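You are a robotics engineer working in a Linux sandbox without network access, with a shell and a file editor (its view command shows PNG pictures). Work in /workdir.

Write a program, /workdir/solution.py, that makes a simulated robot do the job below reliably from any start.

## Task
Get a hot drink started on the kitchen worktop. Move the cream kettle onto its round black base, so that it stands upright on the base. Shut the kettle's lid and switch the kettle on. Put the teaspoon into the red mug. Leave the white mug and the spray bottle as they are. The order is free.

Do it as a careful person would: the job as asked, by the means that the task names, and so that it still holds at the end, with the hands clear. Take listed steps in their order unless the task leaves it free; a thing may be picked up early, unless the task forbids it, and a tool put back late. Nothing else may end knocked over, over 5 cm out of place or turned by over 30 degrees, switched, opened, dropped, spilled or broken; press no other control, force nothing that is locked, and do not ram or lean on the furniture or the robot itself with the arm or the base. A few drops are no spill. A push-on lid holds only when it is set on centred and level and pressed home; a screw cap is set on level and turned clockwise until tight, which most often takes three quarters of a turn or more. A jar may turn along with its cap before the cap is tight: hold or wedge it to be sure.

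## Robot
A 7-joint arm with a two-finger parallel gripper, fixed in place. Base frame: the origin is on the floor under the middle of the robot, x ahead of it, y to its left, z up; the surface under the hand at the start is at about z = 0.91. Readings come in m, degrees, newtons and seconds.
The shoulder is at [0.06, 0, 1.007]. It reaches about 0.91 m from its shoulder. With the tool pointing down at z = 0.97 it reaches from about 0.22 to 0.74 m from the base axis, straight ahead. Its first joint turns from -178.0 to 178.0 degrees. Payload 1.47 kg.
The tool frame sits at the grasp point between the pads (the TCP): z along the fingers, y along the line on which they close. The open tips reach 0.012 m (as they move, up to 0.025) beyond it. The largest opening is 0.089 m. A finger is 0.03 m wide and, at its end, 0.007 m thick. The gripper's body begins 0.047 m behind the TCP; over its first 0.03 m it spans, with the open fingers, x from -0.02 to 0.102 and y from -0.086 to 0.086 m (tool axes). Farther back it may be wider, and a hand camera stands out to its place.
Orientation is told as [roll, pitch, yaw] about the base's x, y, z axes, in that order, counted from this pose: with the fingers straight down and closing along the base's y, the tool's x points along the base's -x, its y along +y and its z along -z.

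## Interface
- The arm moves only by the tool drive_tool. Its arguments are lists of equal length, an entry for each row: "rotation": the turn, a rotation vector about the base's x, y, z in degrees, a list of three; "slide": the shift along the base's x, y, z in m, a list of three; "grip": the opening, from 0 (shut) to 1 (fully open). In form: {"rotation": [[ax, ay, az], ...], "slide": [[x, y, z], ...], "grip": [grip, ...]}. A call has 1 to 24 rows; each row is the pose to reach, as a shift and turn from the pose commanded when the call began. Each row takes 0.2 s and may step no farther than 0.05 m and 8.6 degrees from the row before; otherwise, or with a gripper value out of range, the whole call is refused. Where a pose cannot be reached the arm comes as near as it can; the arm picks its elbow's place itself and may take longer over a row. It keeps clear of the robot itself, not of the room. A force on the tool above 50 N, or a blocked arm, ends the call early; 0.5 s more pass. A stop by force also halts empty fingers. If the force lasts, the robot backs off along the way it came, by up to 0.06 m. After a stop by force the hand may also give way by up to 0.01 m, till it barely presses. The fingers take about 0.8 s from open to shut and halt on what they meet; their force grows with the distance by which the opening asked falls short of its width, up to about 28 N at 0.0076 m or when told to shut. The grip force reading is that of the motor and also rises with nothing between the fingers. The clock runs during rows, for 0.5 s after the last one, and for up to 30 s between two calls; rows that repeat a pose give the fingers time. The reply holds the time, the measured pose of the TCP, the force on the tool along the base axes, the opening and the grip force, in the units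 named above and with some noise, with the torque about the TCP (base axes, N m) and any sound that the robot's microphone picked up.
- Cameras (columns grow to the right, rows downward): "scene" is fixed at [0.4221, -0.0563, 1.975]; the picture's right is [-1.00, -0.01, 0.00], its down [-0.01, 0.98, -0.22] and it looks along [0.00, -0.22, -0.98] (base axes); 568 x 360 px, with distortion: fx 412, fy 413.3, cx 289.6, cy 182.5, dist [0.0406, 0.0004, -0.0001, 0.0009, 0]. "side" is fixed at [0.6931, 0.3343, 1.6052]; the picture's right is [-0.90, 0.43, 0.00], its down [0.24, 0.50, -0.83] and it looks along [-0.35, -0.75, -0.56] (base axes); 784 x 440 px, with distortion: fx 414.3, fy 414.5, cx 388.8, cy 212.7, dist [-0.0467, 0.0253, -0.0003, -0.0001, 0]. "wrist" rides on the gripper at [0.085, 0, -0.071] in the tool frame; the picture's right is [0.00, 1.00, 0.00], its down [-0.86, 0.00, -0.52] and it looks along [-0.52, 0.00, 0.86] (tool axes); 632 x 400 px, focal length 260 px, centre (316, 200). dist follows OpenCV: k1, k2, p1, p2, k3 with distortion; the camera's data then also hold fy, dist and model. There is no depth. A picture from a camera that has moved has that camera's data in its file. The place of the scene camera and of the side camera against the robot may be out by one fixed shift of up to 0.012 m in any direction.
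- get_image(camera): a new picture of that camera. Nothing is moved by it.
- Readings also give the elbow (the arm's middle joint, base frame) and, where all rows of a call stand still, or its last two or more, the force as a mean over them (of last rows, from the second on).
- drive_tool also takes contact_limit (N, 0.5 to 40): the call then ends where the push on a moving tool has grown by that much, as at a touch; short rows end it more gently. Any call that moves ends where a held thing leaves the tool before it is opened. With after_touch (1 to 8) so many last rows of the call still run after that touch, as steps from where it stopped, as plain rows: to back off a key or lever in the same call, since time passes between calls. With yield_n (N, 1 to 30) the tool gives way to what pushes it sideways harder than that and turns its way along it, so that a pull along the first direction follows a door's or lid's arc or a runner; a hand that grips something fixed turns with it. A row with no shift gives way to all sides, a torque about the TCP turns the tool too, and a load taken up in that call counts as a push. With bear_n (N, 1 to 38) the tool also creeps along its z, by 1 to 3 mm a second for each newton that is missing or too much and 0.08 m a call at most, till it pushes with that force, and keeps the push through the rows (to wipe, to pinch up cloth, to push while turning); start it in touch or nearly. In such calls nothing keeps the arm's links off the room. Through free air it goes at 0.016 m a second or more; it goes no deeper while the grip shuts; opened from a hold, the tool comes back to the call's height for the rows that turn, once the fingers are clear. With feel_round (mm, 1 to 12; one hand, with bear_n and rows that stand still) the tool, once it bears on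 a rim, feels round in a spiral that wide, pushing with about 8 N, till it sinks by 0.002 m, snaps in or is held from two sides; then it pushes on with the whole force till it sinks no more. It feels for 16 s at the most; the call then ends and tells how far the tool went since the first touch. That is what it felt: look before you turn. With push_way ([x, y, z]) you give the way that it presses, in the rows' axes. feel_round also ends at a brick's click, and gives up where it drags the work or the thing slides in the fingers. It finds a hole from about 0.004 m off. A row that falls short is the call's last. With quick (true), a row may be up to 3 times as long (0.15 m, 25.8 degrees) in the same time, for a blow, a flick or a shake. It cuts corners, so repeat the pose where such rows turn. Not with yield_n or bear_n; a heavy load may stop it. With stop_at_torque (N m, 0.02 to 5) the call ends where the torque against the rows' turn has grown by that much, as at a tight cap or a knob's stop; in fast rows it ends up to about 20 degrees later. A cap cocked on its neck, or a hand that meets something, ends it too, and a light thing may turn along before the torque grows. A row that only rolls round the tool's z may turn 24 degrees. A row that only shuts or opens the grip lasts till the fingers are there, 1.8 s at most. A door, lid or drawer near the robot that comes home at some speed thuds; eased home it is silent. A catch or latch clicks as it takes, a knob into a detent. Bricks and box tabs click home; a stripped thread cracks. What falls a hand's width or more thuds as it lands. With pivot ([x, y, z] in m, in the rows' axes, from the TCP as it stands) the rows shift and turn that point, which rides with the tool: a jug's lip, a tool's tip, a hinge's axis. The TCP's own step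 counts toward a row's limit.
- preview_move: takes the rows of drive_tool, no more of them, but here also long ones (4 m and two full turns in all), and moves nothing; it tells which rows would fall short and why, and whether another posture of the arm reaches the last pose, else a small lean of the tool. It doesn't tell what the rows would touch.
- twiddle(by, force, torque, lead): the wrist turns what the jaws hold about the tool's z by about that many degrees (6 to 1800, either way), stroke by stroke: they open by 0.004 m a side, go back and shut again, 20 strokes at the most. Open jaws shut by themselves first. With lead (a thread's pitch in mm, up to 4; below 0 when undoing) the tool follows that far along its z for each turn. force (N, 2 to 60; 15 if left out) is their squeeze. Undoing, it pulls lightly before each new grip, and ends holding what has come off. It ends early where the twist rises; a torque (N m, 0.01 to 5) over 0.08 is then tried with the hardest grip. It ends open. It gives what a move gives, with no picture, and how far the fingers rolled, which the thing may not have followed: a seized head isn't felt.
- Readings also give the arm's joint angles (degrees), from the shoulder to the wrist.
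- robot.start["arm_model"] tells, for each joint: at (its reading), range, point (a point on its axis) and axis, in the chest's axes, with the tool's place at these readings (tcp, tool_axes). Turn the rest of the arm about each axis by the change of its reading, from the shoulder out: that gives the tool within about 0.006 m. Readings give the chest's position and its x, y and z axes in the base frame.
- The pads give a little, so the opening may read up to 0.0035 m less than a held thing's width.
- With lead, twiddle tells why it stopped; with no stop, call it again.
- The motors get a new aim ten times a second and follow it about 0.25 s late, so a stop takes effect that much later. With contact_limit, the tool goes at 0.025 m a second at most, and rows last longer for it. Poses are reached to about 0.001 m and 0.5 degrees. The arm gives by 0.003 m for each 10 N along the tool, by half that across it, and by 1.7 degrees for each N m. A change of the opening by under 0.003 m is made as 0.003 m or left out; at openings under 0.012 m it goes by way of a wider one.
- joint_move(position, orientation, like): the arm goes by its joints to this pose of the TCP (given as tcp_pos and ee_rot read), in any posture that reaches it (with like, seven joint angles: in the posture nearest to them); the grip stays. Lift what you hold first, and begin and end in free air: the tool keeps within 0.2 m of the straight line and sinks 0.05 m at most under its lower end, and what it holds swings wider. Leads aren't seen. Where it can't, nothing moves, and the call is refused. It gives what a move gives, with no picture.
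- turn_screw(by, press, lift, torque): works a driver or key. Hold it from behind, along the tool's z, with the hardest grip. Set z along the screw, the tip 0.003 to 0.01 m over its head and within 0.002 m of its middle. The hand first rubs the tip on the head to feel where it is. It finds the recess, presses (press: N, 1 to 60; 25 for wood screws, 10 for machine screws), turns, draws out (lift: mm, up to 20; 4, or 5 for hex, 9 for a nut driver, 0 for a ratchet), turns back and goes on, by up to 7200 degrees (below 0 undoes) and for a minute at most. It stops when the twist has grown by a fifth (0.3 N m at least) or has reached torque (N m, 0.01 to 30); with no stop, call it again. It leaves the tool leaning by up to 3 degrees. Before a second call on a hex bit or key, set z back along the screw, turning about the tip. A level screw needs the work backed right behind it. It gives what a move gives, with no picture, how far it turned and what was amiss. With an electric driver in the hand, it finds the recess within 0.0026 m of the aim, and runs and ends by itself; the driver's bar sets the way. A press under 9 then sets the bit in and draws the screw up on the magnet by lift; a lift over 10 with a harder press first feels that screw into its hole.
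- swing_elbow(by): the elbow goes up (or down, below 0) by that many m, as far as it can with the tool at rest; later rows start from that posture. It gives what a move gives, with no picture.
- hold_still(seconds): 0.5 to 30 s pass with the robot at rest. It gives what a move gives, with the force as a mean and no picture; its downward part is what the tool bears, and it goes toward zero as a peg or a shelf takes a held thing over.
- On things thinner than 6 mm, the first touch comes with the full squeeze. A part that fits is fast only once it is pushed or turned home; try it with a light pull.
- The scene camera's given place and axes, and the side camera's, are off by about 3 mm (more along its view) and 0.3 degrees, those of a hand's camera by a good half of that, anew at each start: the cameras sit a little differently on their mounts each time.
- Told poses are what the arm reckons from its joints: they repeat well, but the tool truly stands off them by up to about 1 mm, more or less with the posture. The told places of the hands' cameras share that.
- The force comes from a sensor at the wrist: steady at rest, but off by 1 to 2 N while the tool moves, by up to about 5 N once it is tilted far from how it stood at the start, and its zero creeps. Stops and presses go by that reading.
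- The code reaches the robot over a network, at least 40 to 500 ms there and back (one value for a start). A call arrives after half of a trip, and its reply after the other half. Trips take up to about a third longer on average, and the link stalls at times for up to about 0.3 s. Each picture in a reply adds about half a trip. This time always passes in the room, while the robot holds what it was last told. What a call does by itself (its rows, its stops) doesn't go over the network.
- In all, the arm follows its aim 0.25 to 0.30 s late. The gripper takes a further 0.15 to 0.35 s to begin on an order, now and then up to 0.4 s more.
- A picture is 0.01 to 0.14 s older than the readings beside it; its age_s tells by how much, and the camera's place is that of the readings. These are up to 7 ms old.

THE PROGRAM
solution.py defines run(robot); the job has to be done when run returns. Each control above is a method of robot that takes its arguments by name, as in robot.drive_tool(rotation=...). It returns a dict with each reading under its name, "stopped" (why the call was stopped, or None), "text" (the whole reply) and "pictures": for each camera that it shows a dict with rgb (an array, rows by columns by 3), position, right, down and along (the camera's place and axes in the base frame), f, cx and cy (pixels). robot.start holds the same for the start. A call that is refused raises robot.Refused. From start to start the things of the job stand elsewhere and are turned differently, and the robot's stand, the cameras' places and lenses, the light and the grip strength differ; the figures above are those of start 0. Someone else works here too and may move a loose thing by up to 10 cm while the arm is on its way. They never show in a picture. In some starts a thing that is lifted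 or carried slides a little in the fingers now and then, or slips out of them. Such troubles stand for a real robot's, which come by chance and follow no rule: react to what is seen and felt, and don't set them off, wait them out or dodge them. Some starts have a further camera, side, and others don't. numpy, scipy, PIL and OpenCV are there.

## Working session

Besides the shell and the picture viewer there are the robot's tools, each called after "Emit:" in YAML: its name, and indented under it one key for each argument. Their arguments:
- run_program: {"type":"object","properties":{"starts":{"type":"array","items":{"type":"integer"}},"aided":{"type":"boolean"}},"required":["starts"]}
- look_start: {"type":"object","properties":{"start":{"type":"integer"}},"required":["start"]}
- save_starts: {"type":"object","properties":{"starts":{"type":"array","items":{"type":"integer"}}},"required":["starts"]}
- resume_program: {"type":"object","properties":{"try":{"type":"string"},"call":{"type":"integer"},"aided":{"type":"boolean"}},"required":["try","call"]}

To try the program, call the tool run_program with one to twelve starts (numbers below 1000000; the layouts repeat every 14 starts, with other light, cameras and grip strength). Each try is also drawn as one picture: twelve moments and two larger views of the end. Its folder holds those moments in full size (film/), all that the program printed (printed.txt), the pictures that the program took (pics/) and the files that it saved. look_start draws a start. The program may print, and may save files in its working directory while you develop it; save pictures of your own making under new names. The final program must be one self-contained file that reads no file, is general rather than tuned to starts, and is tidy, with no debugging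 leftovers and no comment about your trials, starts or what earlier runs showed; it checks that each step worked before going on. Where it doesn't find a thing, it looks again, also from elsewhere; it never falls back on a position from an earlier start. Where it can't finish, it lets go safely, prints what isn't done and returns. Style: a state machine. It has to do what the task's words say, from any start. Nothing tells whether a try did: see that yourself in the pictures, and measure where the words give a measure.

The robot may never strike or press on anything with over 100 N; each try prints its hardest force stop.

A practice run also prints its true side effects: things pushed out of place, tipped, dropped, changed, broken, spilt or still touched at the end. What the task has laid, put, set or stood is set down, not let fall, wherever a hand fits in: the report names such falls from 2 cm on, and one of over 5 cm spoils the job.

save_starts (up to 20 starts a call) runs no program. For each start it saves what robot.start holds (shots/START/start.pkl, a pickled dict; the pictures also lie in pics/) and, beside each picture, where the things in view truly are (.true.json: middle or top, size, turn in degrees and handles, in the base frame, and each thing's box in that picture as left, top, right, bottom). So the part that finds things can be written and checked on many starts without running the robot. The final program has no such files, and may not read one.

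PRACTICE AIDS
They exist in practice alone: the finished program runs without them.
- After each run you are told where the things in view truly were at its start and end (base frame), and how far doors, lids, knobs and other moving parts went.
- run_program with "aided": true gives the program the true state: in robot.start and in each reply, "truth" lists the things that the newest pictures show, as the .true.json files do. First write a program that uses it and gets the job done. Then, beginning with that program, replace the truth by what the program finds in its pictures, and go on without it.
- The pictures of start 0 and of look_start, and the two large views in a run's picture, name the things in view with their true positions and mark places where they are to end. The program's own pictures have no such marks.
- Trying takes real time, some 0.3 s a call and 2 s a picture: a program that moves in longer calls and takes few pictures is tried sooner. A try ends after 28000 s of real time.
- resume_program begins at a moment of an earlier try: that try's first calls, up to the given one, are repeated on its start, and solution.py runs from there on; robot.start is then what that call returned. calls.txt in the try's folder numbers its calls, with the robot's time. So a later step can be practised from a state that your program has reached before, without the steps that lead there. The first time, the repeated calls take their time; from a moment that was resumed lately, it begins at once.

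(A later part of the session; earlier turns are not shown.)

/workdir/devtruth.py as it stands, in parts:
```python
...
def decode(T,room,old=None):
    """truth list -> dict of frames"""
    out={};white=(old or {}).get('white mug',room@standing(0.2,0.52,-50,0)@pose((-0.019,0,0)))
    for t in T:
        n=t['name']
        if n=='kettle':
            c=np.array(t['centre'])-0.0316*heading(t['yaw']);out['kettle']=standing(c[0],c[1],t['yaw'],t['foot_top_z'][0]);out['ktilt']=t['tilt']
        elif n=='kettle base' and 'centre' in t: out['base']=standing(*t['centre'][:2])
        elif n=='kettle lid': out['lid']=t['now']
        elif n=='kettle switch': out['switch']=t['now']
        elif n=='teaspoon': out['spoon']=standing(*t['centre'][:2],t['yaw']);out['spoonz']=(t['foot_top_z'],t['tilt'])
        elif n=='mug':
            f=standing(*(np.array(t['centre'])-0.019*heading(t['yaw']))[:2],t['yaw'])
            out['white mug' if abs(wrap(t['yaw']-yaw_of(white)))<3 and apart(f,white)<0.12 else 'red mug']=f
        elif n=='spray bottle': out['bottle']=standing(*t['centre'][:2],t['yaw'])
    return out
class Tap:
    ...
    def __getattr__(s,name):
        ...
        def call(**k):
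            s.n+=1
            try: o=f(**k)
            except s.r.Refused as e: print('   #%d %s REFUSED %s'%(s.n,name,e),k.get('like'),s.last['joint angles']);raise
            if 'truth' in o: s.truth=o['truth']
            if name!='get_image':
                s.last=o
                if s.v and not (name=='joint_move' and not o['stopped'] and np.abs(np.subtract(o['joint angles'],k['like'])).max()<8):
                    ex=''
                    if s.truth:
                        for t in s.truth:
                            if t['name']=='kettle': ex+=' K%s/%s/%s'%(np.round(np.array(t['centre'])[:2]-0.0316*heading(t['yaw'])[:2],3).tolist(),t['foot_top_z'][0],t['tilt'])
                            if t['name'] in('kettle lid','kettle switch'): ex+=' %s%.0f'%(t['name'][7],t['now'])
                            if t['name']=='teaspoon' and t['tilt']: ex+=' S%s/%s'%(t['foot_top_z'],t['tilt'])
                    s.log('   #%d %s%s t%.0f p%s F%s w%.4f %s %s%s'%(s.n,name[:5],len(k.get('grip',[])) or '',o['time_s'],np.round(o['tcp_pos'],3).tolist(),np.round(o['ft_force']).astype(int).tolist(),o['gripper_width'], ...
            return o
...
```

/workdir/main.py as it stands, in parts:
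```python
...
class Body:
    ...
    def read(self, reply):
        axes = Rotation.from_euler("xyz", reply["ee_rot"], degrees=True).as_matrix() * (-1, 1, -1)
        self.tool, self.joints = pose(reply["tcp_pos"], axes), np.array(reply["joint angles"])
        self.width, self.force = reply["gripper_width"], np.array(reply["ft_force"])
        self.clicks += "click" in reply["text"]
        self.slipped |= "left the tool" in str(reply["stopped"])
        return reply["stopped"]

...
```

View /workdir/runs/020_start1/film.png

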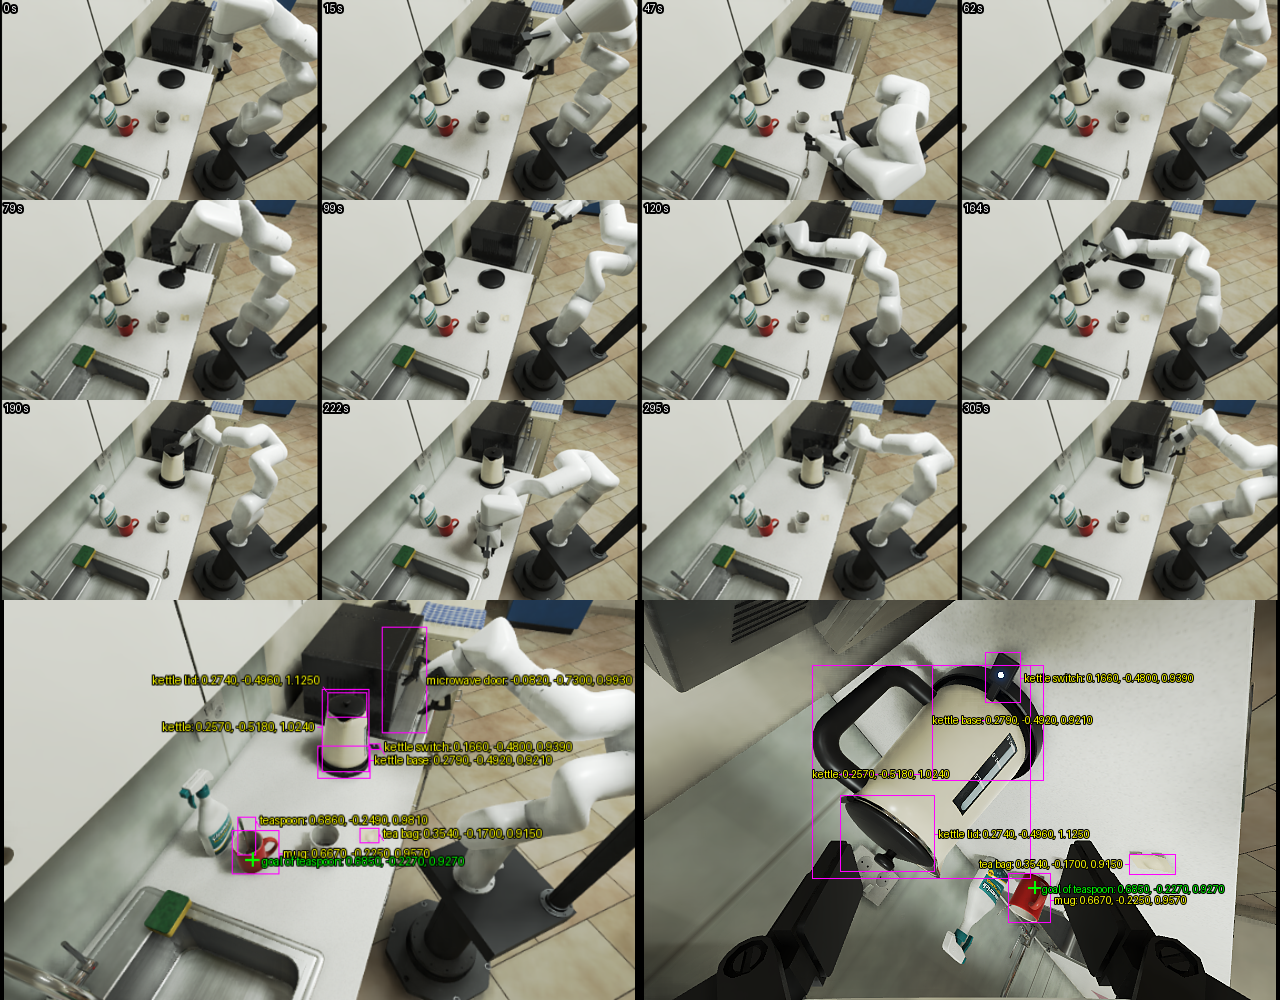

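```bash
cd /workdir; cut -c1-230 runs/020_start1/log.txt | sed 's/the force on the tool changed.*got/TOUCH/' | sed -n 1,70p; ls runs/020_start1
```

```text
   #28 joint t37 p[0.369, -0.248, 1.271] F[1, 0, 0] w0.0889   dq11.2
   #29 joint t38 p[0.398, -0.205, 1.275] F[0, 0, 0] w0.0889   dq14.9
   #30 joint t40 p[0.423, -0.159, 1.282] F[0, 0, 0] w0.0889   dq17.9
   #68 joint t84 p[0.495, -0.125, 1.355] F[0, 0, 0] w0.0889   dq11.5
   #90 drive3 t112 p[0.357, -0.312, 1.319] F[0, 0, 0] w0.0000   K[0.65, -0.49]/0.91/0 l82 s-0
   #99 drive3 t124 p[0.572, -0.571, 1.214] F[1, -1, 0] w0.0000   K[0.65, -0.49]/0.91/0 l82 s-0
   #100 drive23 t129 p[0.626, -0.503, 1.208] F[1, -1, 0] w0.0000   K[0.65, -0.49]/0.91/0 l3 s0
   #101 drive3 t131 p[0.604, -0.486, 1.227] F[0, -1, 1] w0.0000   K[0.65, -0.49]/0.91/0 l3 s0
   #110 drive4 t139 p[0.647, -0.471, 1.168] F[0, 0, 0] w0.0000   K[0.65, -0.49]/0.91/0 l3 s0
   #111 drive3 t141 p[0.647, -0.471, 1.162] F[0, 0, 2] w0.0000   K[0.65, -0.49]/0.91/0 l3 s0
   #112 drive17 t145 p[0.648, -0.47, 1.159] F[2, 0, 12] w0.0000  heard: click K[0.65, -0.49]/0.91/0 l-0 s0
   #113 drive8 t148 p[0.647, -0.471, 1.168] F[0, 0, 0] w0.0000   K[0.65, -0.49]/0.91/0 l-0 s0
   #114 drive4 t150 p[0.616, -0.447, 1.2] F[0, 0, 1] w0.0000   K[0.65, -0.49]/0.91/0 l-0 s0
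   #115 drive3 t152 p[0.617, -0.447, 1.2] F[0, 0, 1] w0.0502   K[0.65, -0.49]/0.91/0 l-0 s0
   #126 drive7 t170 p[0.571, -0.587, 1.042] F[0, -1, 0] w0.0502   K[0.65, -0.49]/0.91/0 l-0 s0
   #127 hold_ t171 p[0.571, -0.587, 1.041] F[0, -1, 0] w0.0502  
   #128 drive3 t173 p[0.571, -0.586, 1.041] F[1, 1, 0] w0.0243   K[0.648, -0.491]/0.909/1 l-0 s0
   #129 drive8 t177 p[0.571, -0.587, 1.081] F[0, 0, -14] w0.0247   K[0.647, -0.491]/0.949/1 l-0 s0
   #130 hold_ t178 p[0.571, -0.587, 1.081] F[0, 0, -14] w0.0247  
   #134 drive15 t185 p[0.384, -0.588, 1.081] F[0, 0, -14] w0.0247   K[0.46, -0.491]/0.948/1 l-0 s0
   #135 drive15 t190 p[0.199, -0.588, 1.081] F[0, -1, -13] w0.0247   K[0.275, -0.491]/0.949/1 l-0 s0
   #139 drive3 t193 p[0.2, -0.589, 1.068] F[0, 0, -14] w0.0247   K[0.276, -0.492]/0.935/1 l-0 s0
   #140 drive22 t198 p[0.198, -0.59, 1.056] F[-1, -1, -9] w0.0247 stopped in row 19: TOUCH  K[0.275, -0.4
   #141 drive3 t200 p[0.198, -0.59, 1.057] F[-2, -2, 0] w0.0502   K[0.275, -0.494]/0.926/0 l-0 s0
   #142 drive6 t203 p[0.162, -0.56, 1.107] F[0, 0, 0] w0.0505   K[0.276, -0.493]/0.926/0 l-0 s0
   #143 drive3 t205 p[0.163, -0.56, 1.107] F[0, -1, 0] w0.0885   K[0.276, -0.493]/0.926/0 l-0 s0
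   #149 drive3 t212 p[0.11, -0.4, 1.153] F[0, -1, 0] w0.0300   K[0.276, -0.493]/0.926/0 l-0 s0
   #158 drive5 t227 p[0.549, 0.012, 0.953] F[0, 0, 0] w0.0300   K[0.276, -0.493]/0.926/0 l-0 s0
   #159 drive4 t229 p[0.55, 0.012, 0.944] F[0, 0, 0] w0.0300   K[0.276, -0.493]/0.926/0 l-0 s0
   #160 drive15 t232 p[0.55, 0.012, 0.939] F[0, 0, 1] w0.0300 stopped in row 9: TOUCH  K[0.276, -0.493]/0
   #161 drive3 t234 p[0.55, 0.012, 0.939] F[0, -1, 1] w0.0080   K[0.276, -0.493]/0.926/0 l-0 s0
   #162 drive8 t236 p[0.55, 0.012, 0.988] F[0, 0, 0] w0.0080   K[0.276, -0.493]/0.926/0 l-0 s0
   #164 joint t241 p[0.587, -0.087, 1.116] F[0, 0, -1] w0.0080   dq8.1
   #165 joint t242 p[0.594, -0.149, 1.19] F[0, 0, 0] w0.0080   dq19.9
   #172 drive18 t254 p[0.686, -0.22, 1.017] F[0, 0, 0] w0.0080   K[0.276, -0.493]/0.926/0 l-0 s0 S[0.918, 1.057]/77
   #173 drive3 t256 p[0.686, -0.22, 1.017] F[0, 0, 0] w0.0163   K[0.276, -0.493]/0.926/0 l-0 s0 S[0.913, 1.049]/68
   #174 drive4 t257 p[0.686, -0.174, 1.04] F[0, 0, 0] w0.0163   K[0.276, -0.493]/0.926/0 l-0 s0 S[0.913, 1.049]/68
   #175 drive3 t260 p[0.686, -0.175, 1.039] F[0, 0, 0] w0.0889   K[0.276, -0.493]/0.926/0 l-0 s0 S[0.913, 1.049]/68
   #183 drive3 t269 p[0.61, -0.202, 1.163] F[0, -1, 0] w0.0000   K[0.276, -0.493]/0.926/0 l-0 S[0.913, 1.049]/68
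   #192 drive4 t283 p[0.157, -0.475, 0.99] F[0, 0, 1] w0.0000   K[0.276, -0.493]/0.926/0 l-0 s0 S[0.913, 1.049]/68
   #193 drive3 t284 p[0.157, -0.475, 0.983] F[0, -1, 0] w0.0000   K[0.276, -0.493]/0.926/0 l-0 s0 S[0.913, 1.049]/68
   #194 drive23 t290 p[0.157, -0.476, 0.967] F[0, 0, 3] w0.0000 stopped in row 23: TOUCH heard: click K[0
   #195 drive7 t292 p[0.158, -0.476, 0.989] F[0, -1, 0] w0.0000   K[0.276, -0.493]/0.926/0 l-0 s14 S[0.913, 1.049]/68
   #196 drive4 t295 p[0.137, -0.464, 1.031] F[0, 0, 0] w0.0000   K[0.276, -0.493]/0.926/0 l-0 s14 S[0.913, 1.049]/68
   #197 drive3 t297 p[0.136, -0.464, 1.031] F[0, 0, 0] w0.0889   K[0.276, -0.493]/0.926/0 l-0 s14 S[0.913, 1.049]/68
calls.txt
film
film.png
log.txt
look00.pkl
look01.pkl
look02.pkl
look03.pkl
look04.pkl
look05.pkl
look06.pkl
look07.pkl
look08.pkl
look09.pkl
look10.pkl
look11.pkl
look12.pkl
look13.pkl
look14.pkl
look15.pkl
look16.pkl
look17.pkl
look18.pkl
look19.pkl
look20.pkl
look21.pkl
look22.pkl
look23.pkl
pics
printed.txt
solution.py
```

```bash
cd /workdir && python3 - <<'E'
s=open('devtruth.py').read()
s=s.replace("                s.last=o\n","                if name=='joint_move': print(s.n,*np.round(s.last['joint angles'],1),*np.round(k['like'],1),*o['joint angles'],file=open('jm.txt','a'))\n                s.last=o\n")
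open('devtruth.py','w').write(s)
E
python3 - <<'E'
import pickle,numpy as np
for k in range(0,8):
    d=pickle.load(open('/workdir/runs/020_start1/look%02d.pkl'%k,'rb'));print(d['label'],np.round(d['joints']),np.round(d['tool'][:3,3],2))
E
```

```text
start [-40. -23.  10.  81.   5. 122. 151.] [ 0.3 -0.1  1.3]
None [  4. -36.   3. 104. -51. 106.  85.] [ 0.3  -0.17  1.33]
None [ 10. -21.   1.  73. -24.  97.   0.] [ 0.42 -0.04  1.42]
None [-66. -12. -30.  78.  36. 102. -70.] [ 0.13 -0.4   1.34]
None [ 32.  21.   4.  60. -58. 121. 122.] [0.54 0.09 1.25]
None [  7.  16. -34.  54. -32. 110.  61.] [ 0.44 -0.3   1.3 ]
None [ 19. -29. -11.  77. -54. 120.  94.] [ 0.27 -0.21  1.4 ]
None [ 38. -14.   1.  93. -53. 106.  98.] [0.45 0.05 1.3 ]
```

Emit:
run_program:
  starts: [3,4,5,6,7,8]
  aided: true

```text
start 3: the program ran to its end; ended at 276 s after 234 calls; force stops 0; side effects: none; picture: runs/021_start3/film.png
truly, at the start (base frame, m): kettle middle [0.566, -0.491, 1.008], turned -141.0 degrees; kettle base top [0.208, -0.574, 0.927], turned -15.0 degrees; kettle lid middle [0.549, -0.505, 1.166], turned to 81.9 degrees (shut 0.0, open 82.0); kettle switch middle [0.487, -0.431, 0.932], turned to -0.0 degrees (shut 0.0, open 14.0); teaspoon middle [0.598, -0.143, 0.917], turned -5.0 degrees; mug middle [0.531, 0.024, 0.957], turned 138.0 degrees; tea bag middle [0.319, -0.205, 0.915]; mug middle [0.46, -0.219, 0.957], turned -95.0 degrees
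truly, at the end (base frame, m): kettle middle [0.175, -0.578, 1.024], turned -169.0 degrees; kettle lid middle [0.203, -0.573, 1.125], turned to -0.0 degrees (shut 0.0, open 82.0); kettle switch middle [0.134, -0.488, 0.939], turned to 14.0 degrees (shut 0.0, open 14.0); teaspoon middle [0.556, 0.017, 0.977], turned -160.0 degrees; mug middle [0.531, 0.024, 0.957], turned 138.0 degrees; kettle base middle [0.208, -0.574, 0.921], turned -15.0 degrees; microwave door middle [-0.117, -0.765, 0.993], turned to 0.0 degrees (shut 0.0, open 100.0)
truly, parts that move: kettle lid turns from 0 (shut) to 82 (open) degrees: 81.9 at the start, -0 to 81.9 on the way, -0 at the end; kettle switch turns from 0 (shut) to 14 (open) degrees: -0 at the start, -0 to 14 on the way, 14 at the end; spray bottle trigger turns from 0 (shut) to 20 (open) degrees: -0 at the start, -0 to -0 on the way, -0 at the end; socket switch turns from -7 (shut) to 7 (open) degrees: -7 at the start, -7 to -7 on the way, -7 at the end; second socket switch turns from -7 (shut) to 7 (open) degrees: 7 at the start, 7 to 7 on the way, 7 at the end; top drawer slides from 0 (shut) to 475 (open) mm: 0 at the start, 0 to 0 on the way, 0 at the end; second drawer slides from 0 (shut) to 475 (open) mm: 0 at the start, 0 to 0 on the way, 0 at the end; microwave door turns from 0 (shut) to 100 (open) degrees: 0 at the start, 0 to 0 on the way, 0 at the end
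find room
layout (np.float64(0.0), 3)
survey
  trouble: no free way for the arm
recover
survey
  trouble: no free way for the arm
recover
survey
decide
tip lid
press lid
decide
lift kettle
carry kettle
   MOVED kettle 0.396
set kettle down
inspect kettle
decide
take spoon
put spoon
   MOVED spoon 0.114
inspect mug
decide
press switch
inspect kettle
decide
finish

start 4: the program ran to its end; ended at 182 s after 134 calls; force stops 0; side effects: none; picture: runs/021_start4/film.png
truly, at the start (base frame, m): kettle middle [0.647, -0.044, 1.008], turned 101.0 degrees; kettle base top [0.391, -0.188, 0.927], turned 123.0 degrees; kettle lid middle [0.643, -0.023, 1.166], turned to 81.9 degrees (shut 0.0, open 82.0); kettle switch middle [0.738, -0.003, 0.932], turned to -0.0 degrees (shut 0.0, open 14.0); teaspoon middle [0.311, 0.226, 0.917], turned 87.0 degrees; mug middle [0.402, 0.368, 0.957], turned -3.0 degrees; tea bag middle [0.371, 0.08, 0.915]; mug middle [0.48, 0.17, 0.957], turned -50.0 degrees
truly, at the end (base frame, m): kettle middle [0.359, -0.185, 1.024], turned 175.0 degrees; kettle lid middle [0.387, -0.188, 1.125], turned to -0.0 degrees (shut 0.0, open 82.0); kettle switch middle [0.343, -0.088, 0.939], turned to 14.0 degrees (shut 0.0, open 14.0); teaspoon middle [0.404, 0.369, 0.98], turned 178.0 degrees; mug middle [0.402, 0.368, 0.957], turned -3.0 degrees; tea bag middle [0.371, 0.08, 0.915]; mug middle [0.48, 0.17, 0.957], turned -50.0 degrees; kettle base middle [0.391, -0.188, 0.921], turned 123.0 degrees
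truly, parts that move: kettle lid turns from 0 (shut) to 82 (open) degrees: 81.9 at the start, -0 to 81.9 on the way, -0 at the end; kettle switch turns from 0 (shut) to 14 (open) degrees: -0 at the start, -0 to 14 on the way, 14 at the end; spray bottle trigger turns from 0 (shut) to 20 (open) degrees: -0 at the start, -0 to -0 on the way, -0 at the end; socket switch turns from -7 (shut) to 7 (open) degrees: -7 at the start, -7 to -7 on the way, -7 at the end; second socket switch turns from -7 (shut) to 7 (open) degrees: 7 at the start, 7 to 7 on the way, 7 at the end; microwave door turns from 0 (shut) to 100 (open) degrees: 0 at the start, 0 to 0 on the way, 0 at the end; top drawer slides from 0 (shut) to 475 (open) mm: 0 at the start, 0 to 0 on the way, 0 at the end
find room
layout (np.float64(0.0), 4)
survey
decide
tip lid
press lid
decide
lift kettle
carry kettle
   MOVED kettle 0.29
set kettle down
inspect kettle
decide
take spoon
put spoon
   MOVED spoon 0.17
inspect mug
decide
press switch
inspect kettle
decide
finish

start 5: the program ran to its end; ended at 251 s after 188 calls; force stops 0; side effects: none; picture: runs/021_start5/film.png
truly, at the start (base frame, m): kettle middle [0.508, -0.482, 1.008], turned -135.0 degrees; kettle base top [0.334, -0.665, 0.927], turned -5.0 degrees; kettle lid middle [0.493, -0.498, 1.166], turned to 81.9 degrees (shut 0.0, open 82.0); kettle switch middle [0.423, -0.431, 0.932], turned to -0.0 degrees (shut 0.0, open 14.0); teaspoon middle [0.489, -0.061, 0.917], turned -92.0 degrees; mug middle [0.383, -0.177, 0.957], turned 46.0 degrees
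truly, at the end (base frame, m): kettle middle [0.309, -0.688, 1.024], turned -133.0 degrees; kettle lid middle [0.329, -0.668, 1.125], turned to -0.0 degrees (shut 0.0, open 82.0); kettle switch middle [0.223, -0.64, 0.939], turned to 14.0 degrees (shut 0.0, open 14.0); teaspoon middle [0.385, -0.175, 0.98], turned -134.0 degrees; mug middle [0.383, -0.177, 0.957], turned 46.0 degrees; kettle base middle [0.334, -0.665, 0.921], turned -5.0 degrees; tea bag middle [0.319, -0.276, 0.915]; mug middle [0.46, -0.29, 0.957], turned -95.0 degrees; top drawer middle [0.352, -0.463, 0.787], slid to 0.0 (shut 0.0, open 0.475); second socket switch middle [0.611, -0.702, 1.167], turned to 7.0 degrees (shut -7.0, open 7.0); socket switch middle [0.632, -0.681, 1.167], turned to -7.0 degrees (shut -7.0, open 7.0)
truly, parts that move: kettle lid turns from 0 (shut) to 82 (open) degrees: 81.9 at the start, -0 to 81.9 on the way, -0 at the end; kettle switch turns from 0 (shut) to 14 (open) degrees: -0 at the start, -0 to 14 on the way, 14 at the end; spray bottle trigger turns from 0 (shut) to 20 (open) degrees: -0 at the start, -0 to -0 on the way, -0 at the end; top drawer slides from 0 (shut) to 475 (open) mm: 0 at the start, 0 to 0 on the way, 0 at the end; socket switch turns from -7 (shut) to 7 (open) degrees: -7 at the start, -7 to -7 on the way, -7 at the end; second socket switch turns from -7 (shut) to 7 (open) degrees: 7 at the start, 7 to 7 on the way, 7 at the end; second drawer slides from 0 (shut) to 475 (open) mm: 0 at the start, 0 to 0 on the way, 0 at the end; microwave door turns from 0 (shut) to 100 (open) degrees: 0 at the start, 0 to 0 on the way, 0 at the end
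find room
layout (np.float64(0.0), 5)
survey
decide
tip lid
press lid
decide
lift kettle
carry kettle
   MOVED kettle 0.284
set kettle down
inspect kettle
decide
take spoon
  trouble: the fingers missed the spoon
recover
survey
   MOVED spoon 0.078
decide
take spoon
put spoon
   MOVED spoon 0.083
inspect mug
decide
press switch
inspect kettle
decide
finish

start 6: the program ran to its end; ended at 206 s after 128 calls; force stops 0; side effects: none; picture: runs/021_start6/film.png
truly, at the start (base frame, m): kettle middle [0.707, -0.037, 1.008], turned 177.0 degrees; kettle base top [0.383, -0.115, 0.927], turned 156.0 degrees; kettle lid middle [0.685, -0.037, 1.166], turned to 81.9 degrees (shut 0.0, open 82.0); kettle switch middle [0.688, 0.061, 0.932], turned to -0.0 degrees (shut 0.0, open 14.0); teaspoon middle [0.373, 0.146, 0.917], turned 100.0 degrees; mug middle [0.517, 0.274, 0.957], turned 120.0 degrees; mug middle [0.48, 0.12, 0.957], turned -50.0 degrees; tea bag middle [0.371, 0.03, 0.915]; kettle base middle [0.383, -0.115, 0.921], turned 156.0 degrees
truly, at the end (base frame, m): kettle middle [0.351, -0.115, 1.024], turned 176.0 degrees; kettle lid middle [0.379, -0.117, 1.125], turned to -0.0 degrees (shut 0.0, open 82.0); kettle switch middle [0.334, -0.018, 0.939], turned to 14.0 degrees (shut 0.0, open 14.0); teaspoon middle [0.549, 0.25, 0.982], turned 172.0 degrees; mug middle [0.517, 0.274, 0.957], turned 120.0 degrees; tea bag middle [0.371, 0.03, 0.915]; mug middle [0.48, 0.12, 0.957], turned -50.0 degrees; kettle base middle [0.383, -0.115, 0.921], turned 156.0 degrees; top drawer middle [0.527, -0.079, 0.787], slid to 0.0 (shut 0.0, open 0.475); spray bottle trigger middle [0.76, 0.237, 1.135], turned to -0.0 degrees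 (shut 0.0, open 20.0)
truly, parts that move: kettle lid turns from 0 (shut) to 82 (open) degrees: 81.9 at the start, -0 to 81.9 on the way, -0 at the end; kettle switch turns from 0 (shut) to 14 (open) degrees: -0 at the start, -0 to 14 on the way, 14 at the end; spray bottle trigger turns from 0 (shut) to 20 (open) degrees: -0 at the start, -0 to -0 on the way, -0 at the end; socket switch turns from -7 (shut) to 7 (open) degrees: -7 at the start, -7 to -7 on the way, -7 at the end; second socket switch turns from -7 (shut) to 7 (open) degrees: 7 at the start, 7 to 7 on the way, 7 at the end; top drawer slides from 0 (shut) to 475 (open) mm: 0 at the start, 0 to 0 on the way, 0 at the end; second drawer slides from 0 (shut) to 475 (open) mm: 0 at the start, 0 to 0 on the way, 0 at the end
find room
layout (np.float64(0.0), 6)
survey
decide
tip lid
press lid
decide
lift kettle
carry kettle
   MOVED kettle 0.363
set kettle down
inspect kettle
decide
take spoon
put spoon
   MOVED spoon 0.197
inspect mug
decide
press switch
inspect kettle
decide
finish

start 7: the program ran to its end; ended at 250 s after 229 calls; force stops 0; side effects: none; picture: runs/021_start7/film.png
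truly, at the start (base frame, m): kettle middle [0.508, -0.411, 1.008], turned -135.0 degrees; kettle base top [0.205, -0.519, 0.927], turned -110.0 degrees; kettle lid middle [0.493, -0.427, 1.166], turned to 81.9 degrees (shut 0.0, open 82.0); kettle switch middle [0.423, -0.36, 0.932], turned to -0.0 degrees (shut 0.0, open 14.0); teaspoon middle [0.368, -0.117, 0.917], turned -165.0 degrees; mug middle [0.635, -0.252, 0.957], turned -146.0 degrees
truly, at the end (base frame, m): kettle middle [0.178, -0.538, 1.024], turned -151.0 degrees; kettle lid middle [0.203, -0.525, 1.125], turned to -0.0 degrees (shut 0.0, open 82.0); kettle switch middle [0.111, -0.466, 0.939], turned to 14.0 degrees (shut 0.0, open 14.0); teaspoon middle [0.671, -0.235, 0.981], turned -165.0 degrees; mug middle [0.635, -0.252, 0.957], turned -146.0 degrees; kettle base middle [0.205, -0.519, 0.921], turned -110.0 degrees; tea bag middle [0.319, -0.205, 0.915]; microwave door middle [-0.117, -0.765, 0.993], turned to 0.0 degrees (shut 0.0, open 100.0)
truly, parts that move: kettle lid turns from 0 (shut) to 82 (open) degrees: 81.9 at the start, -0 to 81.9 on the way, -0 at the end; kettle switch turns from 0 (shut) to 14 (open) degrees: -0 at the start, -0 to 14 on the way, 14 at the end; spray bottle trigger turns from 0 (shut) to 20 (open) degrees: -0 at the start, -0 to -0 on the way, -0 at the end; top drawer slides from 0 (shut) to 475 (open) mm: 0 at the start, 0 to 0 on the way, 0 at the end; socket switch turns from -7 (shut) to 7 (open) degrees: -7 at the start, -7 to -7 on the way, -7 at the end; second socket switch turns from -7 (shut) to 7 (open) degrees: 7 at the start, 7 to 7 on the way, 7 at the end; second drawer slides from 0 (shut) to 475 (open) mm: 0 at the start, 0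 to 0 on the way, 0 at the end; microwave door turns from 0 (shut) to 100 (open) degrees: 0 at the start, 0 to 0 on the way, 0 at the end
find room
layout (np.float64(0.0), 7)
survey
  trouble: no free way for the arm
recover
survey
  trouble: no free way for the arm
recover
survey
decide
tip lid
press lid
decide
lift kettle
carry kettle
   MOVED kettle 0.348
set kettle down
inspect kettle
decide
take spoon
put spoon
   MOVED spoon 0.326
inspect mug
decide
press switch
inspect kettle
decide
finish

start 8: the program ran to its end; ended at 215 s after 158 calls; force stops 0; side effects: none; picture: runs/021_start8/film.png
truly, at the start (base frame, m): kettle middle [0.508, -0.411, 1.008], turned -135.0 degrees; kettle base top [0.332, -0.59, 0.927], turned 42.0 degrees; kettle lid middle [0.493, -0.427, 1.166], turned to 81.9 degrees (shut 0.0, open 82.0); kettle switch middle [0.423, -0.36, 0.932], turned to -0.0 degrees (shut 0.0, open 14.0); teaspoon middle [0.494, 0.026, 0.917], turned -105.0 degrees; mug middle [0.669, -0.221, 0.957], turned 75.0 degrees; mug middle [0.46, -0.219, 0.957], turned -95.0 degrees; tea bag middle [0.319, -0.205, 0.915]
truly, at the end (base frame, m): kettle middle [0.307, -0.614, 1.024], turned -134.0 degrees; kettle lid middle [0.327, -0.594, 1.125], turned to -0.0 degrees (shut 0.0, open 82.0); kettle switch middle [0.222, -0.564, 0.939], turned to 14.0 degrees (shut 0.0, open 14.0); teaspoon middle [0.687, -0.239, 0.982], turned 180.0 degrees; mug middle [0.669, -0.221, 0.957], turned 75.0 degrees; kettle base middle [0.332, -0.59, 0.921], turned 42.0 degrees; tea bag middle [0.319, -0.205, 0.915]; mug middle [0.46, -0.219, 0.957], turned -95.0 degrees; top drawer middle [0.352, -0.392, 0.787], slid to 0.0 (shut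 0.0, open 0.475); second socket switch middle [0.611, -0.632, 1.167], turned to 7.0 degrees (shut -7.0, open 7.0); socket switch middle [0.632, -0.611, 1.167], turned to -7.0 degrees (shut -7.0, open 7.0)
truly, parts that move: kettle lid turns from 0 (shut) to 82 (open) degrees: 81.9 at the start, -0 to 81.9 on the way, -0 at the end; kettle switch turns from 0 (shut) to 14 (open) degrees: -0 at the start, -0 to 14 on the way, 14 at the end; spray bottle trigger turns from 0 (shut) to 20 (open) degrees: -0 at the start, -0 to -0 on the way, -0 at the end; second socket switch turns from -7 (shut) to 7 (open) degrees: 7 at the start, 7 to 7 on the way, 7 at the end; socket switch turns from -7 (shut) to 7 (open) degrees: -7 at the start, -7 to -7 on the way, -7 at the end; top drawer slides from 0 (shut) to 475 (open) mm: 0 at the start, 0 to 0 on the way, 0 at the end; second drawer slides from 0 (shut) to 475 (open) mm: 0 at the start, 0 to 0 on the way, 0 at the end; microwave door turns from 0 (shut) to 100 (open) degrees: 0 at the start, 0 to 0 on the way, 0 at the end
find room
layout (np.float64(0.0), 8)
survey
decide
tip lid
press lid
decide
lift kettle
carry kettle
   MOVED kettle 0.281
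set kettle down
inspect kettle
decide
take spoon
put spoon
   MOVED spoon 0.326
inspect mug
decide
press switch
inspect kettle
decide
finish
```

```bash
cd /workdir && sed -i "s/elif n=='kettle base' and 'centre' in t: out\['base'\]=standing(\*t\['centre'\]\[:2\])/elif n=='kettle base': out['base']=standing(*t.get('centre',t.get('top'))[:2])/" devtruth.py && python3 - <<'E'
import pickle,numpy as np,glob
for f in sorted(glob.glob('/workdir/runs/021_start5/look*.pkl')):
    d=pickle.load(open(f,'rb'));print(f[-6:-4],d['label'],np.round(d['tool'][:3,3],2),[(t['centre'],t['yaw']) for t in d['truth'] if t['name']=='teaspoon'])
E
grep -n "" runs/021_start5/log.txt | cut -c1-100 | sed -n 24,40p
python3 - <<'E'
import numpy as np,glob
D=np.vstack([np.loadtxt(f) for f in glob.glob('/workdir/runs/021*/jm.txt')]);a,b,c=D[:,1:8],D[:,8:15],D[:,15:22]
e=np.abs(c-b).max(1);print(len(D),np.percentile(e,[50,75,90,97,100]))
for k in np.argsort(-e)[:12]: print(a[k].round(),b[k].round(),(c[k]-b[k]).round())
E
```

```text
00 start [0.32 0.02 1.3 ] [([0.489, -0.061, 0.917], -92.0)]
01 None [ 0.24 -0.35  1.42] [([0.489, -0.061, 0.917], -92.0)]
02 None [ 0.38 -0.14  1.42] [([0.489, -0.061, 0.917], -92.0)]
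03 None [ 0.04 -0.48  1.31] [([0.489, -0.061, 0.917], -92.0)]
04 None [ 0.51 -0.02  1.25] [([0.489, -0.061, 0.917], -92.0)]
05 None [ 0.31 -0.29  1.31] [([0.489, -0.061, 0.917], -92.0)]
06 None [ 0.36 -0.47  1.24] [([0.489, -0.061, 0.917], -92.0)]
07 kettle [ 0.44 -0.54  1.24] [([0.489, -0.061, 0.917], -92.0)]
08 kettle [ 0.49 -0.46  1.24] [([0.489, -0.061, 0.917], -92.0)]
09 kettle [ 0.51 -0.42  1.21] [([0.489, -0.061, 0.917], -92.0)]
10 kettle [ 0.4  -0.51  1.1 ] [([0.489, -0.061, 0.917], -92.0)]
11 base [ 0.44 -0.55  1.08] [([0.489, -0.061, 0.917], -92.0)]
12 base [ 0.24 -0.75  1.08] [([0.489, -0.061, 0.917], -92.0)]
13 kettle [ 0.28 -0.49  1.22] [([0.489, -0.061, 0.917], -92.0)]
14 spoon [ 0.49 -0.04  1.01] [([0.489, -0.061, 0.917], -92.0)]
15 None [ 0.13 -0.35  1.39] [([0.455, -0.131, 0.917], -92.0)]
16 None [ 0.34 -0.22  1.39] [([0.455, -0.131, 0.917], -92.0)]
17 spoon [ 0.46 -0.11  1.01] [([0.455, -0.131, 0.917], -92.0)]
18 red mug [ 0.38 -0.18  1.13] [([0.385, -0.176, 1.103], -136.0)]
19 red mug [ 0.3  -0.25  1.14] [([0.385, -0.175, 0.98], -134.0)]
20 kettle [ 0.2  -0.61  1.03] [([0.385, -0.175, 0.98], -134.0)]
21 kettle [ 0.22 -0.53  1.18] [([0.385, -0.175, 0.98], -134.0)]
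24:   #104 drive3 t129 p[0.242, -0.751, 1.059] F[-2, 0, 2] w0.0500   K[0.331, -0.665]/0.926/0 l-0 s0
25:   #105 drive6 t132 p[0.21, -0.718, 1.107] F[0, 0, 1] w0.0500   K[0.331, -0.665]/0.926/0 l-0 s0
26:   #106 drive3 t134 p[0.21, -0.718, 1.107] F[0, 0, 1] w0.0888   K[0.331, -0.665]/0.926/0 l-0 s0
27:   #113 drive3 t143 p[0.276, -0.49, 1.225] F[0, 0, 1] w0.0300   K[0.331, -0.665]/0.926/0 l-0 s0
28:   #122 drive5 t155 p[0.49, -0.039, 0.954] F[0, 0, 1] w0.0300   K[0.331, -0.665]/0.926/0 l-0 s0
29:   #123 drive4 t156 p[0.49, -0.039, 0.943] F[0, 0, 0] w0.0300   K[0.331, -0.665]/0.926/0 l-0 s0
30:   #124 drive15 t160 p[0.49, -0.039, 0.937] F[0, 0, 1] w0.0300 stopped in row 14: the force on th
31:   #125 drive3 t162 p[0.49, -0.039, 0.937] F[0, 0, 0] w0.0000   K[0.331, -0.665]/0.926/0 l-0 s0
32:   #126 drive6 t165 p[0.489, -0.039, 1.008] F[0, 0, 0] w0.0000   K[0.331, -0.665]/0.926/0 l-0 s0
33:   #127 drive3 t168 p[0.489, -0.039, 1.007] F[0, 0, 0] w0.0888   K[0.331, -0.665]/0.926/0 l-0 s0
34:   #141 drive3 t182 p[0.343, -0.224, 1.393] F[1, 0, 0] w0.0300   K[0.331, -0.665]/0.926/0 l-0 s0
35:   #149 drive5 t192 p[0.456, -0.109, 0.953] F[0, 0, 1] w0.0300   K[0.331, -0.665]/0.926/0 l-0 s0
36:   #150 drive4 t194 p[0.456, -0.109, 0.943] F[0, 0, 0] w0.0300   K[0.331, -0.665]/0.926/0 l-0 s0
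37:   #151 drive15 t197 p[0.456, -0.109, 0.937] F[0, 0, 1] w0.0300 stopped in row 14: the force on t
38:   #152 drive3 t199 p[0.456, -0.109, 0.937] F[0, 0, 1] w0.0076   K[0.331, -0.665]/0.926/0 l-0 s0
39:   #153 drive8 t201 p[0.456, -0.109, 0.988] F[0, 0, 0] w0.0076   K[0.331, -0.665]/0.926/0 l-0 s0
40:   #162 drive18 t214 p[0.372, -0.188, 1.015] F[0, -1, -1] w0.0076   K[0.331, -0.665]/0.926/0 l-0 
460 [ 2.35   4.325  7.3   11.    18.4  ]
[-80.  -2.  17. 111.  10.  30. -33.] [-95.  -1.  37. 114.  20.  27. -27.] [ 18.   0. -18.  -0.  -1.   0.   1.]
[ -1.  -0. -18.  94.  24.  54. -91.] [-23.  -0.  -3.  88.  36.  68. -90.] [ 18.   0. -18.  -0.   0.   0.  -0.]
[-80.  -0.  21. 101.  -0.  41. -55.] [-100.   -3.   33.  108.    2.   33.  -40.] [ 17.   0. -17.   0.  -2.  -0.   1.]
[-42.  -1.  35.  77. -32. 112.  82.] [-15.   2.  30.  79. -44. 112.  89.] [-14.   1.  15.  -0.  -1.   1.   0.]
[  6.   3.  17. 101. -54.  87. -56.] [ -6.   2.  34. 107. -62.  92. -68.] [ 15.  -0. -15.   0.   0.  -0.  -0.]
[-38.  -5.  -1.  78. -20. 100.  97.] [-53.  -0.   8.  74. -12.  99.  80.] [ 13.  -0. -13.   0.  -0.  -0.   0.]
[-39.  -1.  32.  78. -31. 111.  82.] [-15.   2.  30.  79. -44. 112.  89.] [-12.   0.  12.  -0.  -0.   0.   0.]
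[-82.  -5. -19.  72.  52. 115. -70.] [-87.  -2.  -2.  67.  54. 115. -55.] [ 12.  -0. -11.   0.  -1.  -0.   0.]
[  3.  -0. -14.  98.  12.  41. -90.] [-13.  -0.  -6.  93.  25.  54. -91.] [ 12.  -0. -12.   0.  -0.  -0.   0.]
[  5.   2.  15.  99. -31.  91. -30.] [ 13.  -2.   0.  92. -16.  90. -18.] [-12.  -0.  11.   0.   0.  -0.  -0.]
[-77.   2.  27.  94.  -3.  48. -70.] [-91.  -0.  33. 101.  -0.  40. -55.] [ 11.   0. -11.  -0.   0.   0.   0.]
[-83.  -5. -19.  72.  53. 115. -71.] [-87.  -2.  -2.  67.  54. 115. -55.] [ 11.  -0. -11.   0.  -1.  -0.   0.]
```

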